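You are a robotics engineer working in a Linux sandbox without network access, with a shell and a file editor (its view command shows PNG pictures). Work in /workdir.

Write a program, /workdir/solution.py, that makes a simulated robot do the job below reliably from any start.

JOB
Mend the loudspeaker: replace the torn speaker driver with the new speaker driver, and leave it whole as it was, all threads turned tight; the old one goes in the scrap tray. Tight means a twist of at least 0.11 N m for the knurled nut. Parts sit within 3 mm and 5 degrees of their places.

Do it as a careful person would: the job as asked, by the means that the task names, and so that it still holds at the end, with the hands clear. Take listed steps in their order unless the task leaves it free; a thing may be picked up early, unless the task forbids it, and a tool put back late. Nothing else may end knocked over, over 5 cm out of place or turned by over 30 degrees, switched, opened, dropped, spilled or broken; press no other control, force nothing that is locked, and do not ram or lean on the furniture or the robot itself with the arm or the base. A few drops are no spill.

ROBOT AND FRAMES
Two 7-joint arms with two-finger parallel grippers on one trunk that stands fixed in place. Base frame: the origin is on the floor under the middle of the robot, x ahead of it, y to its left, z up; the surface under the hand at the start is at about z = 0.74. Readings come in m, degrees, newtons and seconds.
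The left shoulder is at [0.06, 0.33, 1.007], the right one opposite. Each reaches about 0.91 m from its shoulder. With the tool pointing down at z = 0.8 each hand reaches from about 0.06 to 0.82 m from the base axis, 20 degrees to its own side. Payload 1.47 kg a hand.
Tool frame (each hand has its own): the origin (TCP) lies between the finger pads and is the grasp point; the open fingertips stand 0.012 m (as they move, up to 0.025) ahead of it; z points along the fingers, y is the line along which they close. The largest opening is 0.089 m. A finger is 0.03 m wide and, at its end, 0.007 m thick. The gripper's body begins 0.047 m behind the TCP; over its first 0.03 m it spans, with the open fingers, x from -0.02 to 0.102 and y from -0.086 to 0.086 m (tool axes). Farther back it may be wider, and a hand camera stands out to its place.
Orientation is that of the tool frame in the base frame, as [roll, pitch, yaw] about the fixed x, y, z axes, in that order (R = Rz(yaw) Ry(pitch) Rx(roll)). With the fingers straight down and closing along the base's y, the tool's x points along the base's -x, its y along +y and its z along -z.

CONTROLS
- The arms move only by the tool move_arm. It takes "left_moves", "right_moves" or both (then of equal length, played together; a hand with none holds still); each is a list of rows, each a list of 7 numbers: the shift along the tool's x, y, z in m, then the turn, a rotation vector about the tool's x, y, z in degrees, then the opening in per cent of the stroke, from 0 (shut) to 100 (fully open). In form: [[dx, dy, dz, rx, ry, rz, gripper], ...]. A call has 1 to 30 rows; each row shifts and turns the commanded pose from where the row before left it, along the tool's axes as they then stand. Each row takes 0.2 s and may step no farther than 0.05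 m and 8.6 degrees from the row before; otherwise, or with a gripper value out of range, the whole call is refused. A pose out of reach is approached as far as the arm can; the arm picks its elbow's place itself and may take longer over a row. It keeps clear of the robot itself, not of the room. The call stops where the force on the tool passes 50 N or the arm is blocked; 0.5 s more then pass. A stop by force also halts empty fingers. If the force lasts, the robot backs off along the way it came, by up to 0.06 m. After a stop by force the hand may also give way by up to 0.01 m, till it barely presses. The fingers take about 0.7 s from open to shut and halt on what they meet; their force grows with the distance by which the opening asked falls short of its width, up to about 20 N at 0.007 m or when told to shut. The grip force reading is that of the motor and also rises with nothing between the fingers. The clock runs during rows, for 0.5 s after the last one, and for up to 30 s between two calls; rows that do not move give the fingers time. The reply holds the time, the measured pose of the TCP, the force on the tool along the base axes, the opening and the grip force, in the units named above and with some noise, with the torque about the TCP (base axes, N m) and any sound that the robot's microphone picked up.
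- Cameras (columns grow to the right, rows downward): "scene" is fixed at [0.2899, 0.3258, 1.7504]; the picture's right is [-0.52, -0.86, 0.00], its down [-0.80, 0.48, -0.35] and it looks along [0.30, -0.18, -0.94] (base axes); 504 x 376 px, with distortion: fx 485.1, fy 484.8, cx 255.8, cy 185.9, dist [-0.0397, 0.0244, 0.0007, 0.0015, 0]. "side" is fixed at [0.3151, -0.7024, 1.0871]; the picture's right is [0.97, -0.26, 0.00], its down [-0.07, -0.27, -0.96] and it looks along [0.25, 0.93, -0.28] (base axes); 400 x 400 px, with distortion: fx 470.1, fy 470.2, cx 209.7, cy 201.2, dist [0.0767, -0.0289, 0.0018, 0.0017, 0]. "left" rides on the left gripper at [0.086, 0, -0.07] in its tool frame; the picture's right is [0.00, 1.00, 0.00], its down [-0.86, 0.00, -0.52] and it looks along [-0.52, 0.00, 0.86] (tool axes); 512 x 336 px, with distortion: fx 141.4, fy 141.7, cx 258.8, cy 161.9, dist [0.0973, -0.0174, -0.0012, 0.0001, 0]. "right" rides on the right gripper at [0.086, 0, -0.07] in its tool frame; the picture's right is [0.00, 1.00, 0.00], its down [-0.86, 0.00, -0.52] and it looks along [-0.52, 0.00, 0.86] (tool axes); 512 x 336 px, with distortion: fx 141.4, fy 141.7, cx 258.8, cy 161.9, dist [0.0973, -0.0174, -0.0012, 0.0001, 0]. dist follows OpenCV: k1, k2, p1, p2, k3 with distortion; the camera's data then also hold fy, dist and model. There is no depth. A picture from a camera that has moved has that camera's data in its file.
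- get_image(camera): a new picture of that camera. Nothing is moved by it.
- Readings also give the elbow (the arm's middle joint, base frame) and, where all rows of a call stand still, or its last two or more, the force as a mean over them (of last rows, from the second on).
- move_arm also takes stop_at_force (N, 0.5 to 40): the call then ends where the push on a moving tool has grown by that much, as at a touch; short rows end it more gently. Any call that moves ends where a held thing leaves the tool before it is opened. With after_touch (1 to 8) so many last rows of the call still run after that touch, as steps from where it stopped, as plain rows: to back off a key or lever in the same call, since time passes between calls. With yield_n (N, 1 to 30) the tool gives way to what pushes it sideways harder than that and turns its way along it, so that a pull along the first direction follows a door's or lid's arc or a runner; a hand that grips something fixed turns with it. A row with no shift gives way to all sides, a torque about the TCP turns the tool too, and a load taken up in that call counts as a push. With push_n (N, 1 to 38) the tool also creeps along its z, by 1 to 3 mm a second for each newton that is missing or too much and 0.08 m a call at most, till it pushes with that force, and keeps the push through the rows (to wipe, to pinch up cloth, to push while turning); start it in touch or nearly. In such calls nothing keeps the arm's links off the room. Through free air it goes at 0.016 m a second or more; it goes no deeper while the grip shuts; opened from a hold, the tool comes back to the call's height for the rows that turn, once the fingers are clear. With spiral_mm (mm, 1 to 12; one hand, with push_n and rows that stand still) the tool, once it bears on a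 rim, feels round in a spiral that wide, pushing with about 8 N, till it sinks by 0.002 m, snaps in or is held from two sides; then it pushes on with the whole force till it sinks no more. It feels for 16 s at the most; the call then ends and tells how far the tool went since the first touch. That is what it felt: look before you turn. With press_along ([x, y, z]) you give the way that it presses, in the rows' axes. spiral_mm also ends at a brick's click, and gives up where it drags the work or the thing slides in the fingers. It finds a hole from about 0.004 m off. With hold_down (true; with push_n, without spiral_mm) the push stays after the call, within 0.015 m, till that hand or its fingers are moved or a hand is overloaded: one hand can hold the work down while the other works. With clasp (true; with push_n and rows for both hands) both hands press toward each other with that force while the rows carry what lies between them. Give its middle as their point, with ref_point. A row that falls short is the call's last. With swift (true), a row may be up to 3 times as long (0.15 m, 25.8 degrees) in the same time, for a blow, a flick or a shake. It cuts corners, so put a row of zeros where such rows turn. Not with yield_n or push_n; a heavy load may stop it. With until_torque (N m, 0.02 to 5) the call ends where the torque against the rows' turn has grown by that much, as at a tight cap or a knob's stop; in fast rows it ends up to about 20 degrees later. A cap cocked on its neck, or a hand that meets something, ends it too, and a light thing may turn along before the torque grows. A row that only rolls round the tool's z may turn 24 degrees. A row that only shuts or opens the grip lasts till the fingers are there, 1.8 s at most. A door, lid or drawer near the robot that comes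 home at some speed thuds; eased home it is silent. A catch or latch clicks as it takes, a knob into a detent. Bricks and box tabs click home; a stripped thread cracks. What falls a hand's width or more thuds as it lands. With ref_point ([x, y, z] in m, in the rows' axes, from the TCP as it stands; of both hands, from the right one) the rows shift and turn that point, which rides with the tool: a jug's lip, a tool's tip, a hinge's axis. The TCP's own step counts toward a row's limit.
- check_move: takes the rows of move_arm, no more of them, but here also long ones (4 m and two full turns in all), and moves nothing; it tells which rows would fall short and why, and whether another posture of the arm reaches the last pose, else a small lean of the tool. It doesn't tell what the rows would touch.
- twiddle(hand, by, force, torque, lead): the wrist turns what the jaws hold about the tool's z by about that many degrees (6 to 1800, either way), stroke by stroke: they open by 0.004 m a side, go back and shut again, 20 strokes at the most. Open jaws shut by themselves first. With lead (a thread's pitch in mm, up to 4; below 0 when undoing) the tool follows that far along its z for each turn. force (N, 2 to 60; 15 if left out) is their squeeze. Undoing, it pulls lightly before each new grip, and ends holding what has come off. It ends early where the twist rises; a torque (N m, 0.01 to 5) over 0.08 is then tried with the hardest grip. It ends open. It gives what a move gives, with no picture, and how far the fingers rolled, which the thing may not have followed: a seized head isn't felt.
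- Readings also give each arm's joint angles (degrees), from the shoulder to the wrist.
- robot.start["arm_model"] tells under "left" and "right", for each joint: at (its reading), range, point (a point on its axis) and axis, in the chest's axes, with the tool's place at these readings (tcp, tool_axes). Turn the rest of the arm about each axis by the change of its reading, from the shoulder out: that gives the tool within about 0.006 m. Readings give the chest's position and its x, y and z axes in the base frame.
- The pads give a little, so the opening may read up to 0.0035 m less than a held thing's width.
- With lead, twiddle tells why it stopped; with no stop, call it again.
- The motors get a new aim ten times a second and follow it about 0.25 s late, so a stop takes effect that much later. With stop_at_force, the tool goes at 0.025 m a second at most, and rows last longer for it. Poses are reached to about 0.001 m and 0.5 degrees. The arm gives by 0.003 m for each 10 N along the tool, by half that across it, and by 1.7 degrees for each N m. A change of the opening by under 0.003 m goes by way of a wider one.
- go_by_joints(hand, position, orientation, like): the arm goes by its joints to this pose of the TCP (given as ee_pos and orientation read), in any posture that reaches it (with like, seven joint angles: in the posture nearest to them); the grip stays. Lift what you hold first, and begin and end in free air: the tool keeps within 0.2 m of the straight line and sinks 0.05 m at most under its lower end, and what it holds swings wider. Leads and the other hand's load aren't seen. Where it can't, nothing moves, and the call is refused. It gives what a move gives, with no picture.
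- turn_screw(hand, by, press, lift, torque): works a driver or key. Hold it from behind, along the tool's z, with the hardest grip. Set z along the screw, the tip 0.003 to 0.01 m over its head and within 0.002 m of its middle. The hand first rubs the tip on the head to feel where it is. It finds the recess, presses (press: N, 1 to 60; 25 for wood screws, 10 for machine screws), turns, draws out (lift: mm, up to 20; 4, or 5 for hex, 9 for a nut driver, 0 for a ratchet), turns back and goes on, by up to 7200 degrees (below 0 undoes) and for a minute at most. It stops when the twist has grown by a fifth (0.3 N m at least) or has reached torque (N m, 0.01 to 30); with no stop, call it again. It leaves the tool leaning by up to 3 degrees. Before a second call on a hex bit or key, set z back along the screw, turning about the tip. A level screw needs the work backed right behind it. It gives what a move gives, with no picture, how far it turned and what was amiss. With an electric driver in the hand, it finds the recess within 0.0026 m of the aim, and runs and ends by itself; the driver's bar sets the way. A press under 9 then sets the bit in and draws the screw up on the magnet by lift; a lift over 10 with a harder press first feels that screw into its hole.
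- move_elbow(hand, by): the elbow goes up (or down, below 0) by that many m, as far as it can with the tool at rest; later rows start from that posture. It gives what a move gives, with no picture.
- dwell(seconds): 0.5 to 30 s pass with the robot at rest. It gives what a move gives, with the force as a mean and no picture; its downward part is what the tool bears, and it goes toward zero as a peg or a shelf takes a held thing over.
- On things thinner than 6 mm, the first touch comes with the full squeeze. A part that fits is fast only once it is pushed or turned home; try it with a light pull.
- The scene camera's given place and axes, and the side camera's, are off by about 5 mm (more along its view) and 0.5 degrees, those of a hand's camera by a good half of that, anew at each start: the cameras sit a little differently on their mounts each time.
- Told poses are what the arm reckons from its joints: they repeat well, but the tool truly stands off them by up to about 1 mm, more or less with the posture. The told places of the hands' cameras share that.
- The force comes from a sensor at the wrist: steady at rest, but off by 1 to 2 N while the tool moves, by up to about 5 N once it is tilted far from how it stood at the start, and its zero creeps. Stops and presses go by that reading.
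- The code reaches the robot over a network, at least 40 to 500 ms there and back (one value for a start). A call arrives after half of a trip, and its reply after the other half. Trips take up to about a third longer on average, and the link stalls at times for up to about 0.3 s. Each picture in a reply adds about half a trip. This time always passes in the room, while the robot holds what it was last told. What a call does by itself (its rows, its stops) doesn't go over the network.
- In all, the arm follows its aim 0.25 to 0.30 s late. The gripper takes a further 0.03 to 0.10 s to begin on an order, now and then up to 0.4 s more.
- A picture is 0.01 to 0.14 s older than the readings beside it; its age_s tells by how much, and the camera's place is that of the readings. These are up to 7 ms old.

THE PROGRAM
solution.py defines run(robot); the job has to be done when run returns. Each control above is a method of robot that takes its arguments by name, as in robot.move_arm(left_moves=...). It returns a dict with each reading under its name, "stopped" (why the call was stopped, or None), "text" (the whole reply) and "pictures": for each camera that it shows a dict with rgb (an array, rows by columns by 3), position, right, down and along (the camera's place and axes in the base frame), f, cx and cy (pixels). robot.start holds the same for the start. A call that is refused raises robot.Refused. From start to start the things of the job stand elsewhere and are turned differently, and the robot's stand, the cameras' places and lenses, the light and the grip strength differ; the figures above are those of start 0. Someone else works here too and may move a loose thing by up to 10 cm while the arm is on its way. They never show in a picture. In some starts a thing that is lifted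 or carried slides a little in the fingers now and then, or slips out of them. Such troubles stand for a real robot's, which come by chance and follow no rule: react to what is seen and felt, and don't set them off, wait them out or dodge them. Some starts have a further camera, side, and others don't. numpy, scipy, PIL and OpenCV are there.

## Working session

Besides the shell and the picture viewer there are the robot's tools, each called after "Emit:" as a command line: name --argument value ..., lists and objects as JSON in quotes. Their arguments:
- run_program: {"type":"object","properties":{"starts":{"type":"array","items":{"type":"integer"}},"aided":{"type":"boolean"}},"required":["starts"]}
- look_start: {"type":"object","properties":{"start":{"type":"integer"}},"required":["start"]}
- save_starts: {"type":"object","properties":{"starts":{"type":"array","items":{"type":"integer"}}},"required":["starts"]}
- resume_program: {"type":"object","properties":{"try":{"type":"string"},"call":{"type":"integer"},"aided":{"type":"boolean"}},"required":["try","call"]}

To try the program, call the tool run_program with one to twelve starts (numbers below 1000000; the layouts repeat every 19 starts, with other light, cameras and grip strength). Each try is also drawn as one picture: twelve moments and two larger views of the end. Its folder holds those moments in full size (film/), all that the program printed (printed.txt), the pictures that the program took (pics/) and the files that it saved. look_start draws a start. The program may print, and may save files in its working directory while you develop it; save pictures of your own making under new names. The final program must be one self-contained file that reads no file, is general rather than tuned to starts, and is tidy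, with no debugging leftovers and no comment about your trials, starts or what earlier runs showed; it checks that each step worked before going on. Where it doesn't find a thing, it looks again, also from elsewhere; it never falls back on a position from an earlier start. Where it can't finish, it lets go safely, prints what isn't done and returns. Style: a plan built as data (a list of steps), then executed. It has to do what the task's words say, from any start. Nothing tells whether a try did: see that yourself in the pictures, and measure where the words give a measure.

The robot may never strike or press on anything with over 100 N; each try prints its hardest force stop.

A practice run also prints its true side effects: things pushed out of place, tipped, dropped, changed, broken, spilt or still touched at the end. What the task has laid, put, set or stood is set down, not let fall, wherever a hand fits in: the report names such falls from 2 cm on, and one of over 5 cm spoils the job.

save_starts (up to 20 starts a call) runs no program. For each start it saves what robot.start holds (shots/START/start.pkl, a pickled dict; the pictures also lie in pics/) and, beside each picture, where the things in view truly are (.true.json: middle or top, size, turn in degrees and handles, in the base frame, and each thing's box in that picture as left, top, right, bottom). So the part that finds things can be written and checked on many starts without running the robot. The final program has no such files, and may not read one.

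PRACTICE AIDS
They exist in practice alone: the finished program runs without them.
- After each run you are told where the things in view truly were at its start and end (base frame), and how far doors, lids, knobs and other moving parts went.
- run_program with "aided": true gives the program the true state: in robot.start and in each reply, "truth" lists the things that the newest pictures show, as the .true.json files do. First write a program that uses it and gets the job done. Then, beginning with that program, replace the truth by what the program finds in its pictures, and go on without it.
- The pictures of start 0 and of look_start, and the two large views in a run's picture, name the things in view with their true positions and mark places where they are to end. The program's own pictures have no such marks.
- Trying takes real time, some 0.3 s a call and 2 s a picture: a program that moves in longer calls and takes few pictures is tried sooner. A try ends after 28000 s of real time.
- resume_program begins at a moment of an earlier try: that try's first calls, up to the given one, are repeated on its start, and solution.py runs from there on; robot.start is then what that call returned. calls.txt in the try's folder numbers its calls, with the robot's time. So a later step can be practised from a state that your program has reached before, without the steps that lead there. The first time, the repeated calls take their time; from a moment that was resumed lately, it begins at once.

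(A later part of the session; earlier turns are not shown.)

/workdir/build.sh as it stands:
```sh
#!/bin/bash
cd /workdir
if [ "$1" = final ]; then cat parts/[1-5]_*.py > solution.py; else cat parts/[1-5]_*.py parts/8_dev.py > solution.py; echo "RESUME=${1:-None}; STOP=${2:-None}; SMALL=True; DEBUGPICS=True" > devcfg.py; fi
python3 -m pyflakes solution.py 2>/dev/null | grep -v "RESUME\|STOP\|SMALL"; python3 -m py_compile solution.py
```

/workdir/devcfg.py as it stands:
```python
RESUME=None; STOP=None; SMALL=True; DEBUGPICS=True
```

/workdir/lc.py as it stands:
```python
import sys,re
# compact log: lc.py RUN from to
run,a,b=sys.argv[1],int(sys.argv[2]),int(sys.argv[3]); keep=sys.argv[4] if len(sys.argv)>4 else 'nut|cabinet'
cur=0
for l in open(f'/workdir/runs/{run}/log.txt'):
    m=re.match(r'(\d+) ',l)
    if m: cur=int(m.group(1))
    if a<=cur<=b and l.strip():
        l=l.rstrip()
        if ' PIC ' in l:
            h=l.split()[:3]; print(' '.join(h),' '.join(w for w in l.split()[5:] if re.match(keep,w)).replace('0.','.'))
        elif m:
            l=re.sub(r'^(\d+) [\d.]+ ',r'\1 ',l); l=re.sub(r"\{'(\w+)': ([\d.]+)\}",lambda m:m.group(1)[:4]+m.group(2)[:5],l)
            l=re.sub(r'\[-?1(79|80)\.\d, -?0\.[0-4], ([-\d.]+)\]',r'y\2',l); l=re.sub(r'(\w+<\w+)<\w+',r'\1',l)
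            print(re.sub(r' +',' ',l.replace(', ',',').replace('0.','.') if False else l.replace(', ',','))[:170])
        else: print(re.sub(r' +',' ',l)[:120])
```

```bash
cd /workdir && ./build.sh && cat e2.py >> solution.py && python3 -m py_compile solution.py
```

```text
(no output)
```

Emit:
run_program --starts '[3,4,17]' --aided true

```text
start 3: the program ran to its end; ended at 526 s after 438 calls; force stops 0; side effects: speaker grille is still touched; picture: runs/051_start3/film.png
truly, at the start (base frame, m): loudspeaker cabinet middle [0.616, 0.158, 0.783], turned -132.0 degrees; new speaker driver middle [0.771, 0.427, 0.761], turned 99.0 degrees; speaker grille middle [0.638, 0.182, 0.828], turned -132.0 degrees; speaker scrap top [0.617, -0.114, 0.744], turned -107.0 degrees; scrap tray middle [0.617, -0.114, 0.754], turned -107.0 degrees; spares tray middle [0.613, 0.468, 0.747], turned -96.0 degrees
truly, at the end (base frame, m): loudspeaker cabinet middle [0.616, 0.158, 0.783], turned -132.0 degrees; new speaker driver middle [0.478, -0.188, 0.762], turned 68.0 degrees; knurled nut middle [0.666, 0.239, 0.826], turned -132.0 degrees; knurled nut middle [0.692, 0.217, 0.826], turned -132.0 degrees; knurled nut middle [0.584, 0.147, 0.826], turned -132.0 degrees; knurled nut middle [0.609, 0.124, 0.826], turned -132.0 degrees; speaker grille middle [0.505, 0.342, 0.768], turned 177.0 degrees; torn speaker driver middle [0.638, 0.182, 0.806], turned -132.0 degrees; speaker scrap top [0.617, -0.114, 0.744], turned -107.0 degrees; spares tray middle [0.613, 0.468, 0.747], turned -96.0 degrees; pilot bulb middle [0.7, 0.66, 0.765], turned -90.0 degrees; control knob middle [0.745, 0.66, 0.756], turned -40.0 degrees; control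 knob middle [0.747, 0.705, 0.756], turned -125.0 degrees; fuse cap middle [0.797, 0.67, 0.761], turned -90.0 degrees; loudspeaker leaflet middle [0.947, 0.24, 0.873], turned -86.0 degrees
air 0.73 0 None miss 0.7 [-21.4, 53.9, -14.4, 49.1, 12.6, 69.4, -4.6]
air 0.73 85 None miss 0.9 [-27.0, 53.0, -2.1, 49.7, 1.8, 68.6, 84.3]
air 0.77 0 None miss 0.8 [-31.9, 55.4, 8.4, 49.1, -8.2, 58.0, 3.1]
air 0.77 85 None miss 1.2 [-26.6, 55.0, -3.0, 49.6, 2.9, 57.5, 84.0]
air 0.81 0 None miss 0.7 [-32.0, 59.1, 8.9, 47.2, -9.7, 46.7, 3.9]
air 0.81 85 None miss 0.3 [-26.9, 59.1, -2.5, 46.7, 2.9, 47.0, 83.9]
Setback while trying to trial: there is no room on the mat for the new driver.
Setback while trying to trial: there is no room on the mat for the new driver.
Setback while trying to trial: there is no room on the mat for the new driver.
Setback while trying to trial: there is no room on the mat for the new driver.
Setback while trying to trial: there is no room on the mat for the new driver.
Setback while trying to trial: there is no room on the mat for the new driver.
Setback while trying to trial: there is no room on the mat for the new driver.
Setback while trying to trial: there is no room on the mat for the new driver.
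Setback while trying to trial: there is no room on the mat for the new driver.
Setback while trying to trial: there is no room on the mat for the new driver.
Setback while trying to trial: there is no room on the mat for the new driver.
Setback while trying to trial: there is no room on the mat for the new driver.
Setback while trying to trial: there is no room on the mat for the grille.
Setback while trying to trial: there is no room on the mat for the grille.
Setback while trying to trial: there is no room on the mat for the grille.
Setback while trying to trial: there is no room on the mat for the grille.
CRASH UnboundLocalError("cannot access local variable 'spot' where it is not associated with a value")

start 4: the program ran to its end; ended at 1222 s after 805 calls; force stops 0; side effects: speaker new is still touched; picture: runs/051_start4/film.png
truly, at the start (base frame, m): loudspeaker cabinet middle [0.465, 0.17, 0.783], turned -112.0 degrees; new speaker driver middle [0.486, 0.511, 0.761], turned -107.0 degrees; speaker grille middle [0.477, 0.199, 0.828], turned -112.0 degrees; speaker scrap top [0.558, -0.128, 0.744], turned -84.0 degrees; spares tray middle [0.617, 0.431, 0.747], turned -84.0 degrees; scrap tray middle [0.558, -0.128, 0.754], turned -84.0 degrees; pilot bulb middle [0.6, 0.66, 0.765], turned -90.0 degrees
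truly, at the end (base frame, m): loudspeaker cabinet middle [0.465, 0.17, 0.783], turned -112.0 degrees; new speaker driver middle [0.569, 0.036, 0.776], turned 0.0 degrees; knurled nut middle [0.484, 0.263, 0.826], turned -112.0 degrees; knurled nut middle [0.516, 0.251, 0.826], turned -112.0 degrees; speaker grille middle [0.395, -0.099, 0.753], turned 90.0 degrees; torn speaker driver middle [0.477, 0.199, 0.806], turned -112.0 degrees; speaker scrap top [0.558, -0.128, 0.744], turned -84.0 degrees; scrap tray middle [0.558, -0.128, 0.754], turned -84.0 degrees; loudspeaker leaflet middle [0.824, 0.163, 0.873], turned -95.0 degrees; screen cloth middle [0.809, -0.172, 0.753], its own corners [[0.691, -0.276, 0.741], [0.902, -0.276, 0.741], [0.919, -0.079, 0.744], [0.701, -0.074, 0.742]], 43% lying open; spares tray middle [0.617, 0.431, 0.747], turned -84.0 degrees; red loom middle [0.62, -0.386, 0.743]; yellow loom middle [0.72, -0.386, 0.743]
air 0.73 0 None miss 0.7 [-27.7, 53.4, -0.4, 48.5, 0.3, 69.6, 0.0]
air 0.73 85 None miss 0.6 [-22.1, 53.8, -13.0, 49.0, 11.4, 69.4, 80.6]
air 0.77 0 None miss 1.5 [-27.5, 55.0, -1.1, 49.1, 0.9, 57.9, -0.3]
air 0.77 85 None miss 0.6 [-21.8, 55.7, -13.6, 49.0, 13.0, 58.4, 80.2]
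air 0.81 0 None miss 1.3 [-27.0, 58.8, -2.1, 46.9, 2.3, 47.0, -0.6]
air 0.81 85 None miss 1.4 [-21.7, 59.2, -14.2, 47.2, 15.3, 47.1, 79.4]
Setback while trying to turn: the left arm was stopped in row 2 (left hand): the held thing left the tool; the commanded pose is now the measured one.
Setback while trying to turn: the new driver does not come to rest on its side.
Setback while trying to trial: the new driver is not where it was seen.
Setback while trying to trial: the new driver does not come to rest on its side.
new driver lean 27 rel yaw -12 off 0.7 mm turn 0 0.761 180
Setback while trying to turn: the new driver does not come to rest on its side.
Setback while trying to turn: the new driver does not lie as it should.
Setback while trying to trial: there is no room on the mat for the new driver.
Setback while trying to trial: there is no room on the mat for the new driver.
Setback while trying to trial: there is no room on the mat for the new driver.
Setback while trying to trial: there is no room on the mat for the new driver.
CRASH UnboundLocalError("cannot access local variable 'spot' where it is not associated with a value")

start 17: the program ran to its end; ended at 902 s after 531 calls; force stops 0; side effects: none; picture: runs/051_start17/film.png
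truly, at the start (base frame, m): loudspeaker cabinet middle [0.545, 0.145, 0.783], turned -57.0 degrees; new speaker driver middle [0.743, 0.299, 0.761], turned -68.0 degrees; speaker grille middle [0.527, 0.172, 0.828], turned -57.0 degrees; speaker scrap top [0.598, -0.122, 0.744], turned -89.0 degrees; scrap tray middle [0.598, -0.122, 0.754], turned -89.0 degrees; spares tray middle [0.665, 0.401, 0.747], turned -86.0 degrees
truly, at the end (base frame, m): loudspeaker cabinet middle [0.545, 0.145, 0.783], turned -57.0 degrees; new speaker driver middle [0.726, 0.175, 0.762], turned 76.0 degrees; knurled nut middle [0.48, 0.215, 0.826], turned -57.0 degrees; knurled nut middle [0.508, 0.234, 0.826], turned -57.0 degrees; knurled nut middle [0.547, 0.111, 0.826], turned -57.0 degrees; knurled nut middle [0.575, 0.129, 0.826], turned -57.0 degrees; speaker grille middle [0.468, 0.419, 0.753], turned -73.0 degrees; torn speaker driver middle [0.527, 0.172, 0.806], turned -57.0 degrees; speaker scrap top [0.598, -0.122, 0.744], turned -89.0 degrees; spares tray middle [0.665, 0.401, 0.747], turned -86.0 degrees; pilot bulb middle [0.7, 0.66, 0.765], turned -90.0 degrees; control knob middle [0.745, 0.66, 0.756], turned -40.0 degrees
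air 0.73 0 None miss 0.7 [-27.5, 53.5, -0.9, 48.5, 0.6, 69.4, -0.2]
air 0.73 85 None miss 0.8 [-21.8, 53.8, -13.5, 48.8, 11.8, 69.7, 80.6]
air 0.77 0 None miss 1.0 [-27.3, 55.4, -1.4, 48.6, 1.4, 58.3, -0.5]
air 0.77 85 None miss 0.9 [-21.6, 56.4, -14.0, 47.8, 13.3, 59.3, 80.2]
air 0.81 0 None miss 1.1 [-26.9, 58.7, -2.3, 47.1, 2.5, 46.6, -0.8]
air 0.81 85 None miss 0.7 [-22.5, 59.5, -12.4, 46.6, 13.5, 47.4, 79.7]
new driver lean 14 rel yaw 8 off 3.5 mm turn -0 0.762 0
new driver lean 27 rel yaw 4 off 1.8 mm turn -0 0.762 0
new driver lean 14 rel yaw 44 off 0.6 mm turn -1 0.762 0
new driver lean 27 rel yaw 9 off 1.1 mm turn -1 0.762 0
new driver lean 14 rel yaw 88 off 4.4 mm turn -0 0.762 0
new driver lean 27 rel yaw 85 off 3.3 mm turn 0 0.762 0
grille lean 10 rel yaw -8 off 1.0 mm turn 0 0.753 0
grille lean 18 rel yaw -1 off 1.8 mm turn 0 0.753 0
Setback while trying to trial: there is no room on the mat for the grille.
Setback while trying to trial: there is no room on the mat for the grille.
Setback while trying to trial: there is no room on the mat for the grille.
Setback while trying to trial: there is no room on the mat for the grille.
grille lean 10 rel yaw -86 off 8.5 mm turn -0 0.753 0
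grille lean 18 rel yaw -27 off 1.9 mm turn 0 0.753 0
Not done: trial; trial
```

```bash
cd /workdir && grep -B1 '!!!!!' runs/051_start4/log.txt | grep -o '^[0-9]\+' | tr '\n' ' '; echo; N=$(grep -B1 '!!!!!' runs/051_start4/log.txt | grep -o '^[0-9]\+' | head -1); python3 lc.py 051_start4 $((N-2)) $((N+2)) 'new' | cut -c1-150;  N=$(grep -B1 '!!!!!' runs/051_start4/log.txt | grep -o '^[0-9]\+' | sed -n 2p); python3 lc.py 051_start4 $((N-14)) $((N+22)) 'new' | grep -v "refine\|search" | cut -c1-150
```

```text
120 524 801 
118 l glide<hover [0.4863,0.5102,0.9105] y32.2 F [-0.3,-0.4,-1.4] T 0.0 w 0.0521 27.9
119 l glide<hover [0.3998,0.4143,0.911] y22.8 F [-0.4,-0.1,0.0] T 0.01 w 0.0489 2.1 ['heard: thud']
120 l glide<set_down [0.4002,0.4148,0.8583] [-179.9,0.6,22.8] F [-0.3,0.6,-1.1] T 0.0 w 0.0 15.1 row 2 the held thing left the tool
!!!!! Setback('the left arm was stopped in row 2 (left hand): the held thing left the tool; the commanded pose is now th
121 l look<dev_pics [0.4009,0.4145,0.8597] y22.7 F [-0.16,0.02,-0.06] T 0.0 w 0.0 15.3
122 PIC 16 new:[([.345,.499,.761],-153.0,180)]
510 PIC 105 new:[([.479,.514,.761],18.0,180)]
511 l travel<work_with [0.4201,0.2493,1.0009] y0.0 F [-1.3,-0.2,0.2] T 0.0 w 0.0756 0.0
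512 l glide<hover [0.4205,0.2501,1.0011] y62.3 F [-0.9,-0.3,-0.2] T 0.0 w 0.0756 0.1
513 l glide<hover [0.4826,0.4729,0.9366] y93.2 F [-0.8,-0.1,0.4] T 0.01 w 0.0756 0.1
514 l look<glance [0.4825,0.4724,0.9367] y93.1 F [-0.89,-0.45,0.59] T 0.01 w 0.0756 0.1
515 PIC 106 new:[([.479,.514,.761],18.0,180)]
516 l fingers<roll_over [0.4826,0.4724,0.9367] y93.1 F [-0.82,-0.26,0.45] T 0.01 w 0.0575 0.1
517 l glide<hover [0.48,0.515,0.8449] y89.8 F [-1.0,-0.7,-0.2] T 0.01 w 0.0575 0.1
518 l lower<roll_over stop4.0 [0.4803,0.5149,0.7938] y89.8 F [-0.6,-0.5,0.1] T 0.01 w 0.0575 0.0
519 l fingers<roll_over [0.4801,0.5147,0.7936] y89.8 F [-0.57,-0.28,0.37] T 0.01 w 0.0367 27.7
520 l rise<carry [0.4798,0.5146,0.9112] y89.8 F [-0.9,-0.3,-1.2] T -0.01 w 0.0367 27.4
521 l glide<hover [0.4803,0.5146,0.9109] y13.3 F [-0.8,-0.3,-1.4] T 0.0 w 0.0367 28.0
522 l glide<hover [0.4953,0.4098,0.911] y-0.2 F [-0.3,-0.4,0.4] T 0.0 w 0.0259 0.2 ['heard: thud']
523 l roll_over<line_up [0.4944,0.4105,0.9117] [179.8,-2.2,0.2] F [-1.1,0.1,0.9] T 0.0 w 0.0 21.4 row 2 the held thing left the tool
524 l lower<roll_over stop3.0 [0.495,0.4091,0.808] [180.0,-1.6,0.1] F [-1.3,-0.7,1.4] T 0.01 w 0.0 21.0 row 28 TOUCH
!!!!! Setback('the new driver does not come to rest on its side')
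525 l look<dev_pics [0.495,0.4091,0.808] [180.0,-1.6,0.1] F [-0.99,-0.48,0.81] T 0.02 w 0.0 21.2
526 PIC 107 new:[([.489,.431,.761],99.0,180)]
527 PIC 108 new:[([.489,.431,.761],99.0,180)]
528 l fingers<empty_hands [0.496,0.4101,0.8091] [180.0,-1.7,0.1] F [-0.92,-0.42,1.78] T 0.0 w 0.0119 0.5
529 l rise<empty_hands [0.4955,0.4097,0.9108] [180.0,-1.7,0.1] F [-0.6,-0.4,0.2] T 0.0 w 0.0119 0.0
530 l glide<hover [0.4424,0.2128,0.9663] [180.0,0.5,-22.1] F [-0.8,-0.5,0.6] T 0.0 w 0.0119 0.1
531 l glide<hover [0.4425,0.2127,0.9666] [179.9,0.5,-22.0] F [-0.76,-0.48,0.53] T 0.0 w 0.0119 0.0
532 l travel<hover [0.4407,0.2132,0.9664] y-22.0 F [-0.4,-0.1,0.5] T 0.01 w 0.0119 0.0
533 l look<glance [0.4406,0.2133,0.9663] y-22.0 F [-0.7,-0.25,0.52] T 0.0 w 0.0119 0.2
534 PIC 109 new:[([.49,.439,.761],99.0,180)]
535 l fingers<take [0.4407,0.2134,0.9664] y-21.6 F [-0.75,-0.55,0.14] T 0.01 w 0.0759 0.0
536 l glide<hover [0.4545,0.4102,0.967] y0.2 F [-1.3,-0.9,0.5] T 0.0 w 0.0759 0.1
537 l look<glance [0.4543,0.4104,0.9663] y0.2 F [-0.96,-0.45,0.13] T 0.0 w 0.0759 0.1
538 PIC 110 new:[([.49,.439,.761],99.0,180)]
539 l glide<hover [0.4513,0.4323,0.9346] y9.2 F [-0.7,-0.2,0.2] T 0.01 w 0.0759 0.0
540 l look<glance [0.4512,0.4321,0.9345] y9.1 F [-1.01,-0.37,0.26] T 0.0 w 0.0759 0.0
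541 PIC 111 new:[([.49,.439,.761],99.0,180)]
542 l fingers<roll_over [0.4513,0.4321,0.9345] y9.1 F [-1.05,-0.54,0.32] T 0.01 w 0.0581 0.0
543 l glide<hover [0.4917,0.4384,0.8471] y12.3 F [-0.7,-0.8,0.2] T 0.01 w 0.0581 0.2
544 l lower<roll_over stop4.0 [0.4915,0.4389,0.7964] y12.3 F [-0.6,-0.6,0.3] T 0.01 w 0.0581 0.1
545 l fingers<roll_over [0.4915,0.4385,0.7967] y12.2 F [-0.83,-0.53,0.38] T 0.0 w 0.0367 27.9
546 l rise<carry [0.4913,0.4388,0.9113] y12.2 F [-0.8,-0.6,-1.2] T 0.0 w 0.0367 28.0
```

```bash
cd /workdir && wc -l parts/*.py && cat build.sh && cat e2.py
```

```text
   49 parts/1_head.py
  401 parts/2_vision.py
  244 parts/3_motion.py
  818 parts/4_job.py
   47 parts/5_plan.py
   79 parts/8_dev.py
   18 parts/collect.py
 1656 total
#!/bin/bash
cd /workdir
if [ "$1" = final ]; then cat parts/[1-5]_*.py > solution.py; else cat parts/[1-5]_*.py parts/8_dev.py > solution.py; echo "RESUME=${1:-None}; STOP=${2:-None}; SMALL=True; DEBUGPICS=True" > devcfg.py; fi
python3 -m pyflakes solution.py 2>/dev/null | grep -v "RESUME\|STOP\|SMALL"; python3 -m py_compile solution.py

# experiment: fetch with exaggerated leans
TRIES=2
def trial(job,thing,deg):
    arm=job.arm
    def leaning(self,point,yaw): return Rotation.from_rotvec(about_z(self.bearing(point))@(0,-np.radians(deg),0)).as_matrix()@pointing_down(yaw)
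    keep=Arm.leaning; Arm.leaning=leaning
    try:
        place=job.spot(arm,thing); rel=wrap(2*(place[3]-arm.bearing(place)))/2
        job.taken_spots.append((place,(0.03,0.03)))
        job.draw_nearer(arm,thing,place); job.taken_spots.pop(); p=job.places[thing.name].copy(); q=job.spot(arm,thing)
        t=TRUTH['new speaker driver' if thing is NEW_DRIVER else 'speaker grille'][0]
        print(thing.name,'lean',deg,'rel yaw %.0f'%rel,'off %.1f mm'%(1000*np.linalg.norm(p[:2]-q[:2])),'turn %.0f'%wrap(q[3]-p[3]),t['centre'][2],t['tilt'])
    finally: Arm.leaning=keep
def turn(job,thing,rel):
    arm=job.arm; held=job.take(arm,thing); best=None
    for s in (rel,-rel,rel-20,20-rel):
        with suppress(Setback):
            spot=job.free_spot(thing,[arm],arm.aim,[arm.bearing(arm.aim)+s]); break
    job.set_down(arm,thing,held,spot,spot[3],TABLE)
def air(job):
    arm=job.arm
    for d in(0.73,0.77,0.81):
        for rel in(0,85):
            p=np.append(arm.shoulder[:2]+d*about_z(28)[:2,0],0.91); arm.hover(p,0.91,28+rel)
            s=arm.move(p,arm.leaning(p,28+rel),0.02); print('air',d,rel,s,'miss %.1f'%(1000*np.linalg.norm(arm.pose()[0]-p)),arm.read('joint angles')); arm.rise(0.915); arm.glide(arm.within_reach(arm.aim))
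S=lambda w,f,*a: Step(w,f,a,False)
PLAN[:]=PLAN[:2]+[dev_step(30+i,s) for i,s in enumerate([S('air',air)]+[s for th,leans in((NEW_DRIVER,(14,27)),(GRILLE,(10,18))) for rel in(0,45,88) for s in [S('turn',turn,th,rel)]+[S('trial',trial,th,d) for d in leans]])]
```

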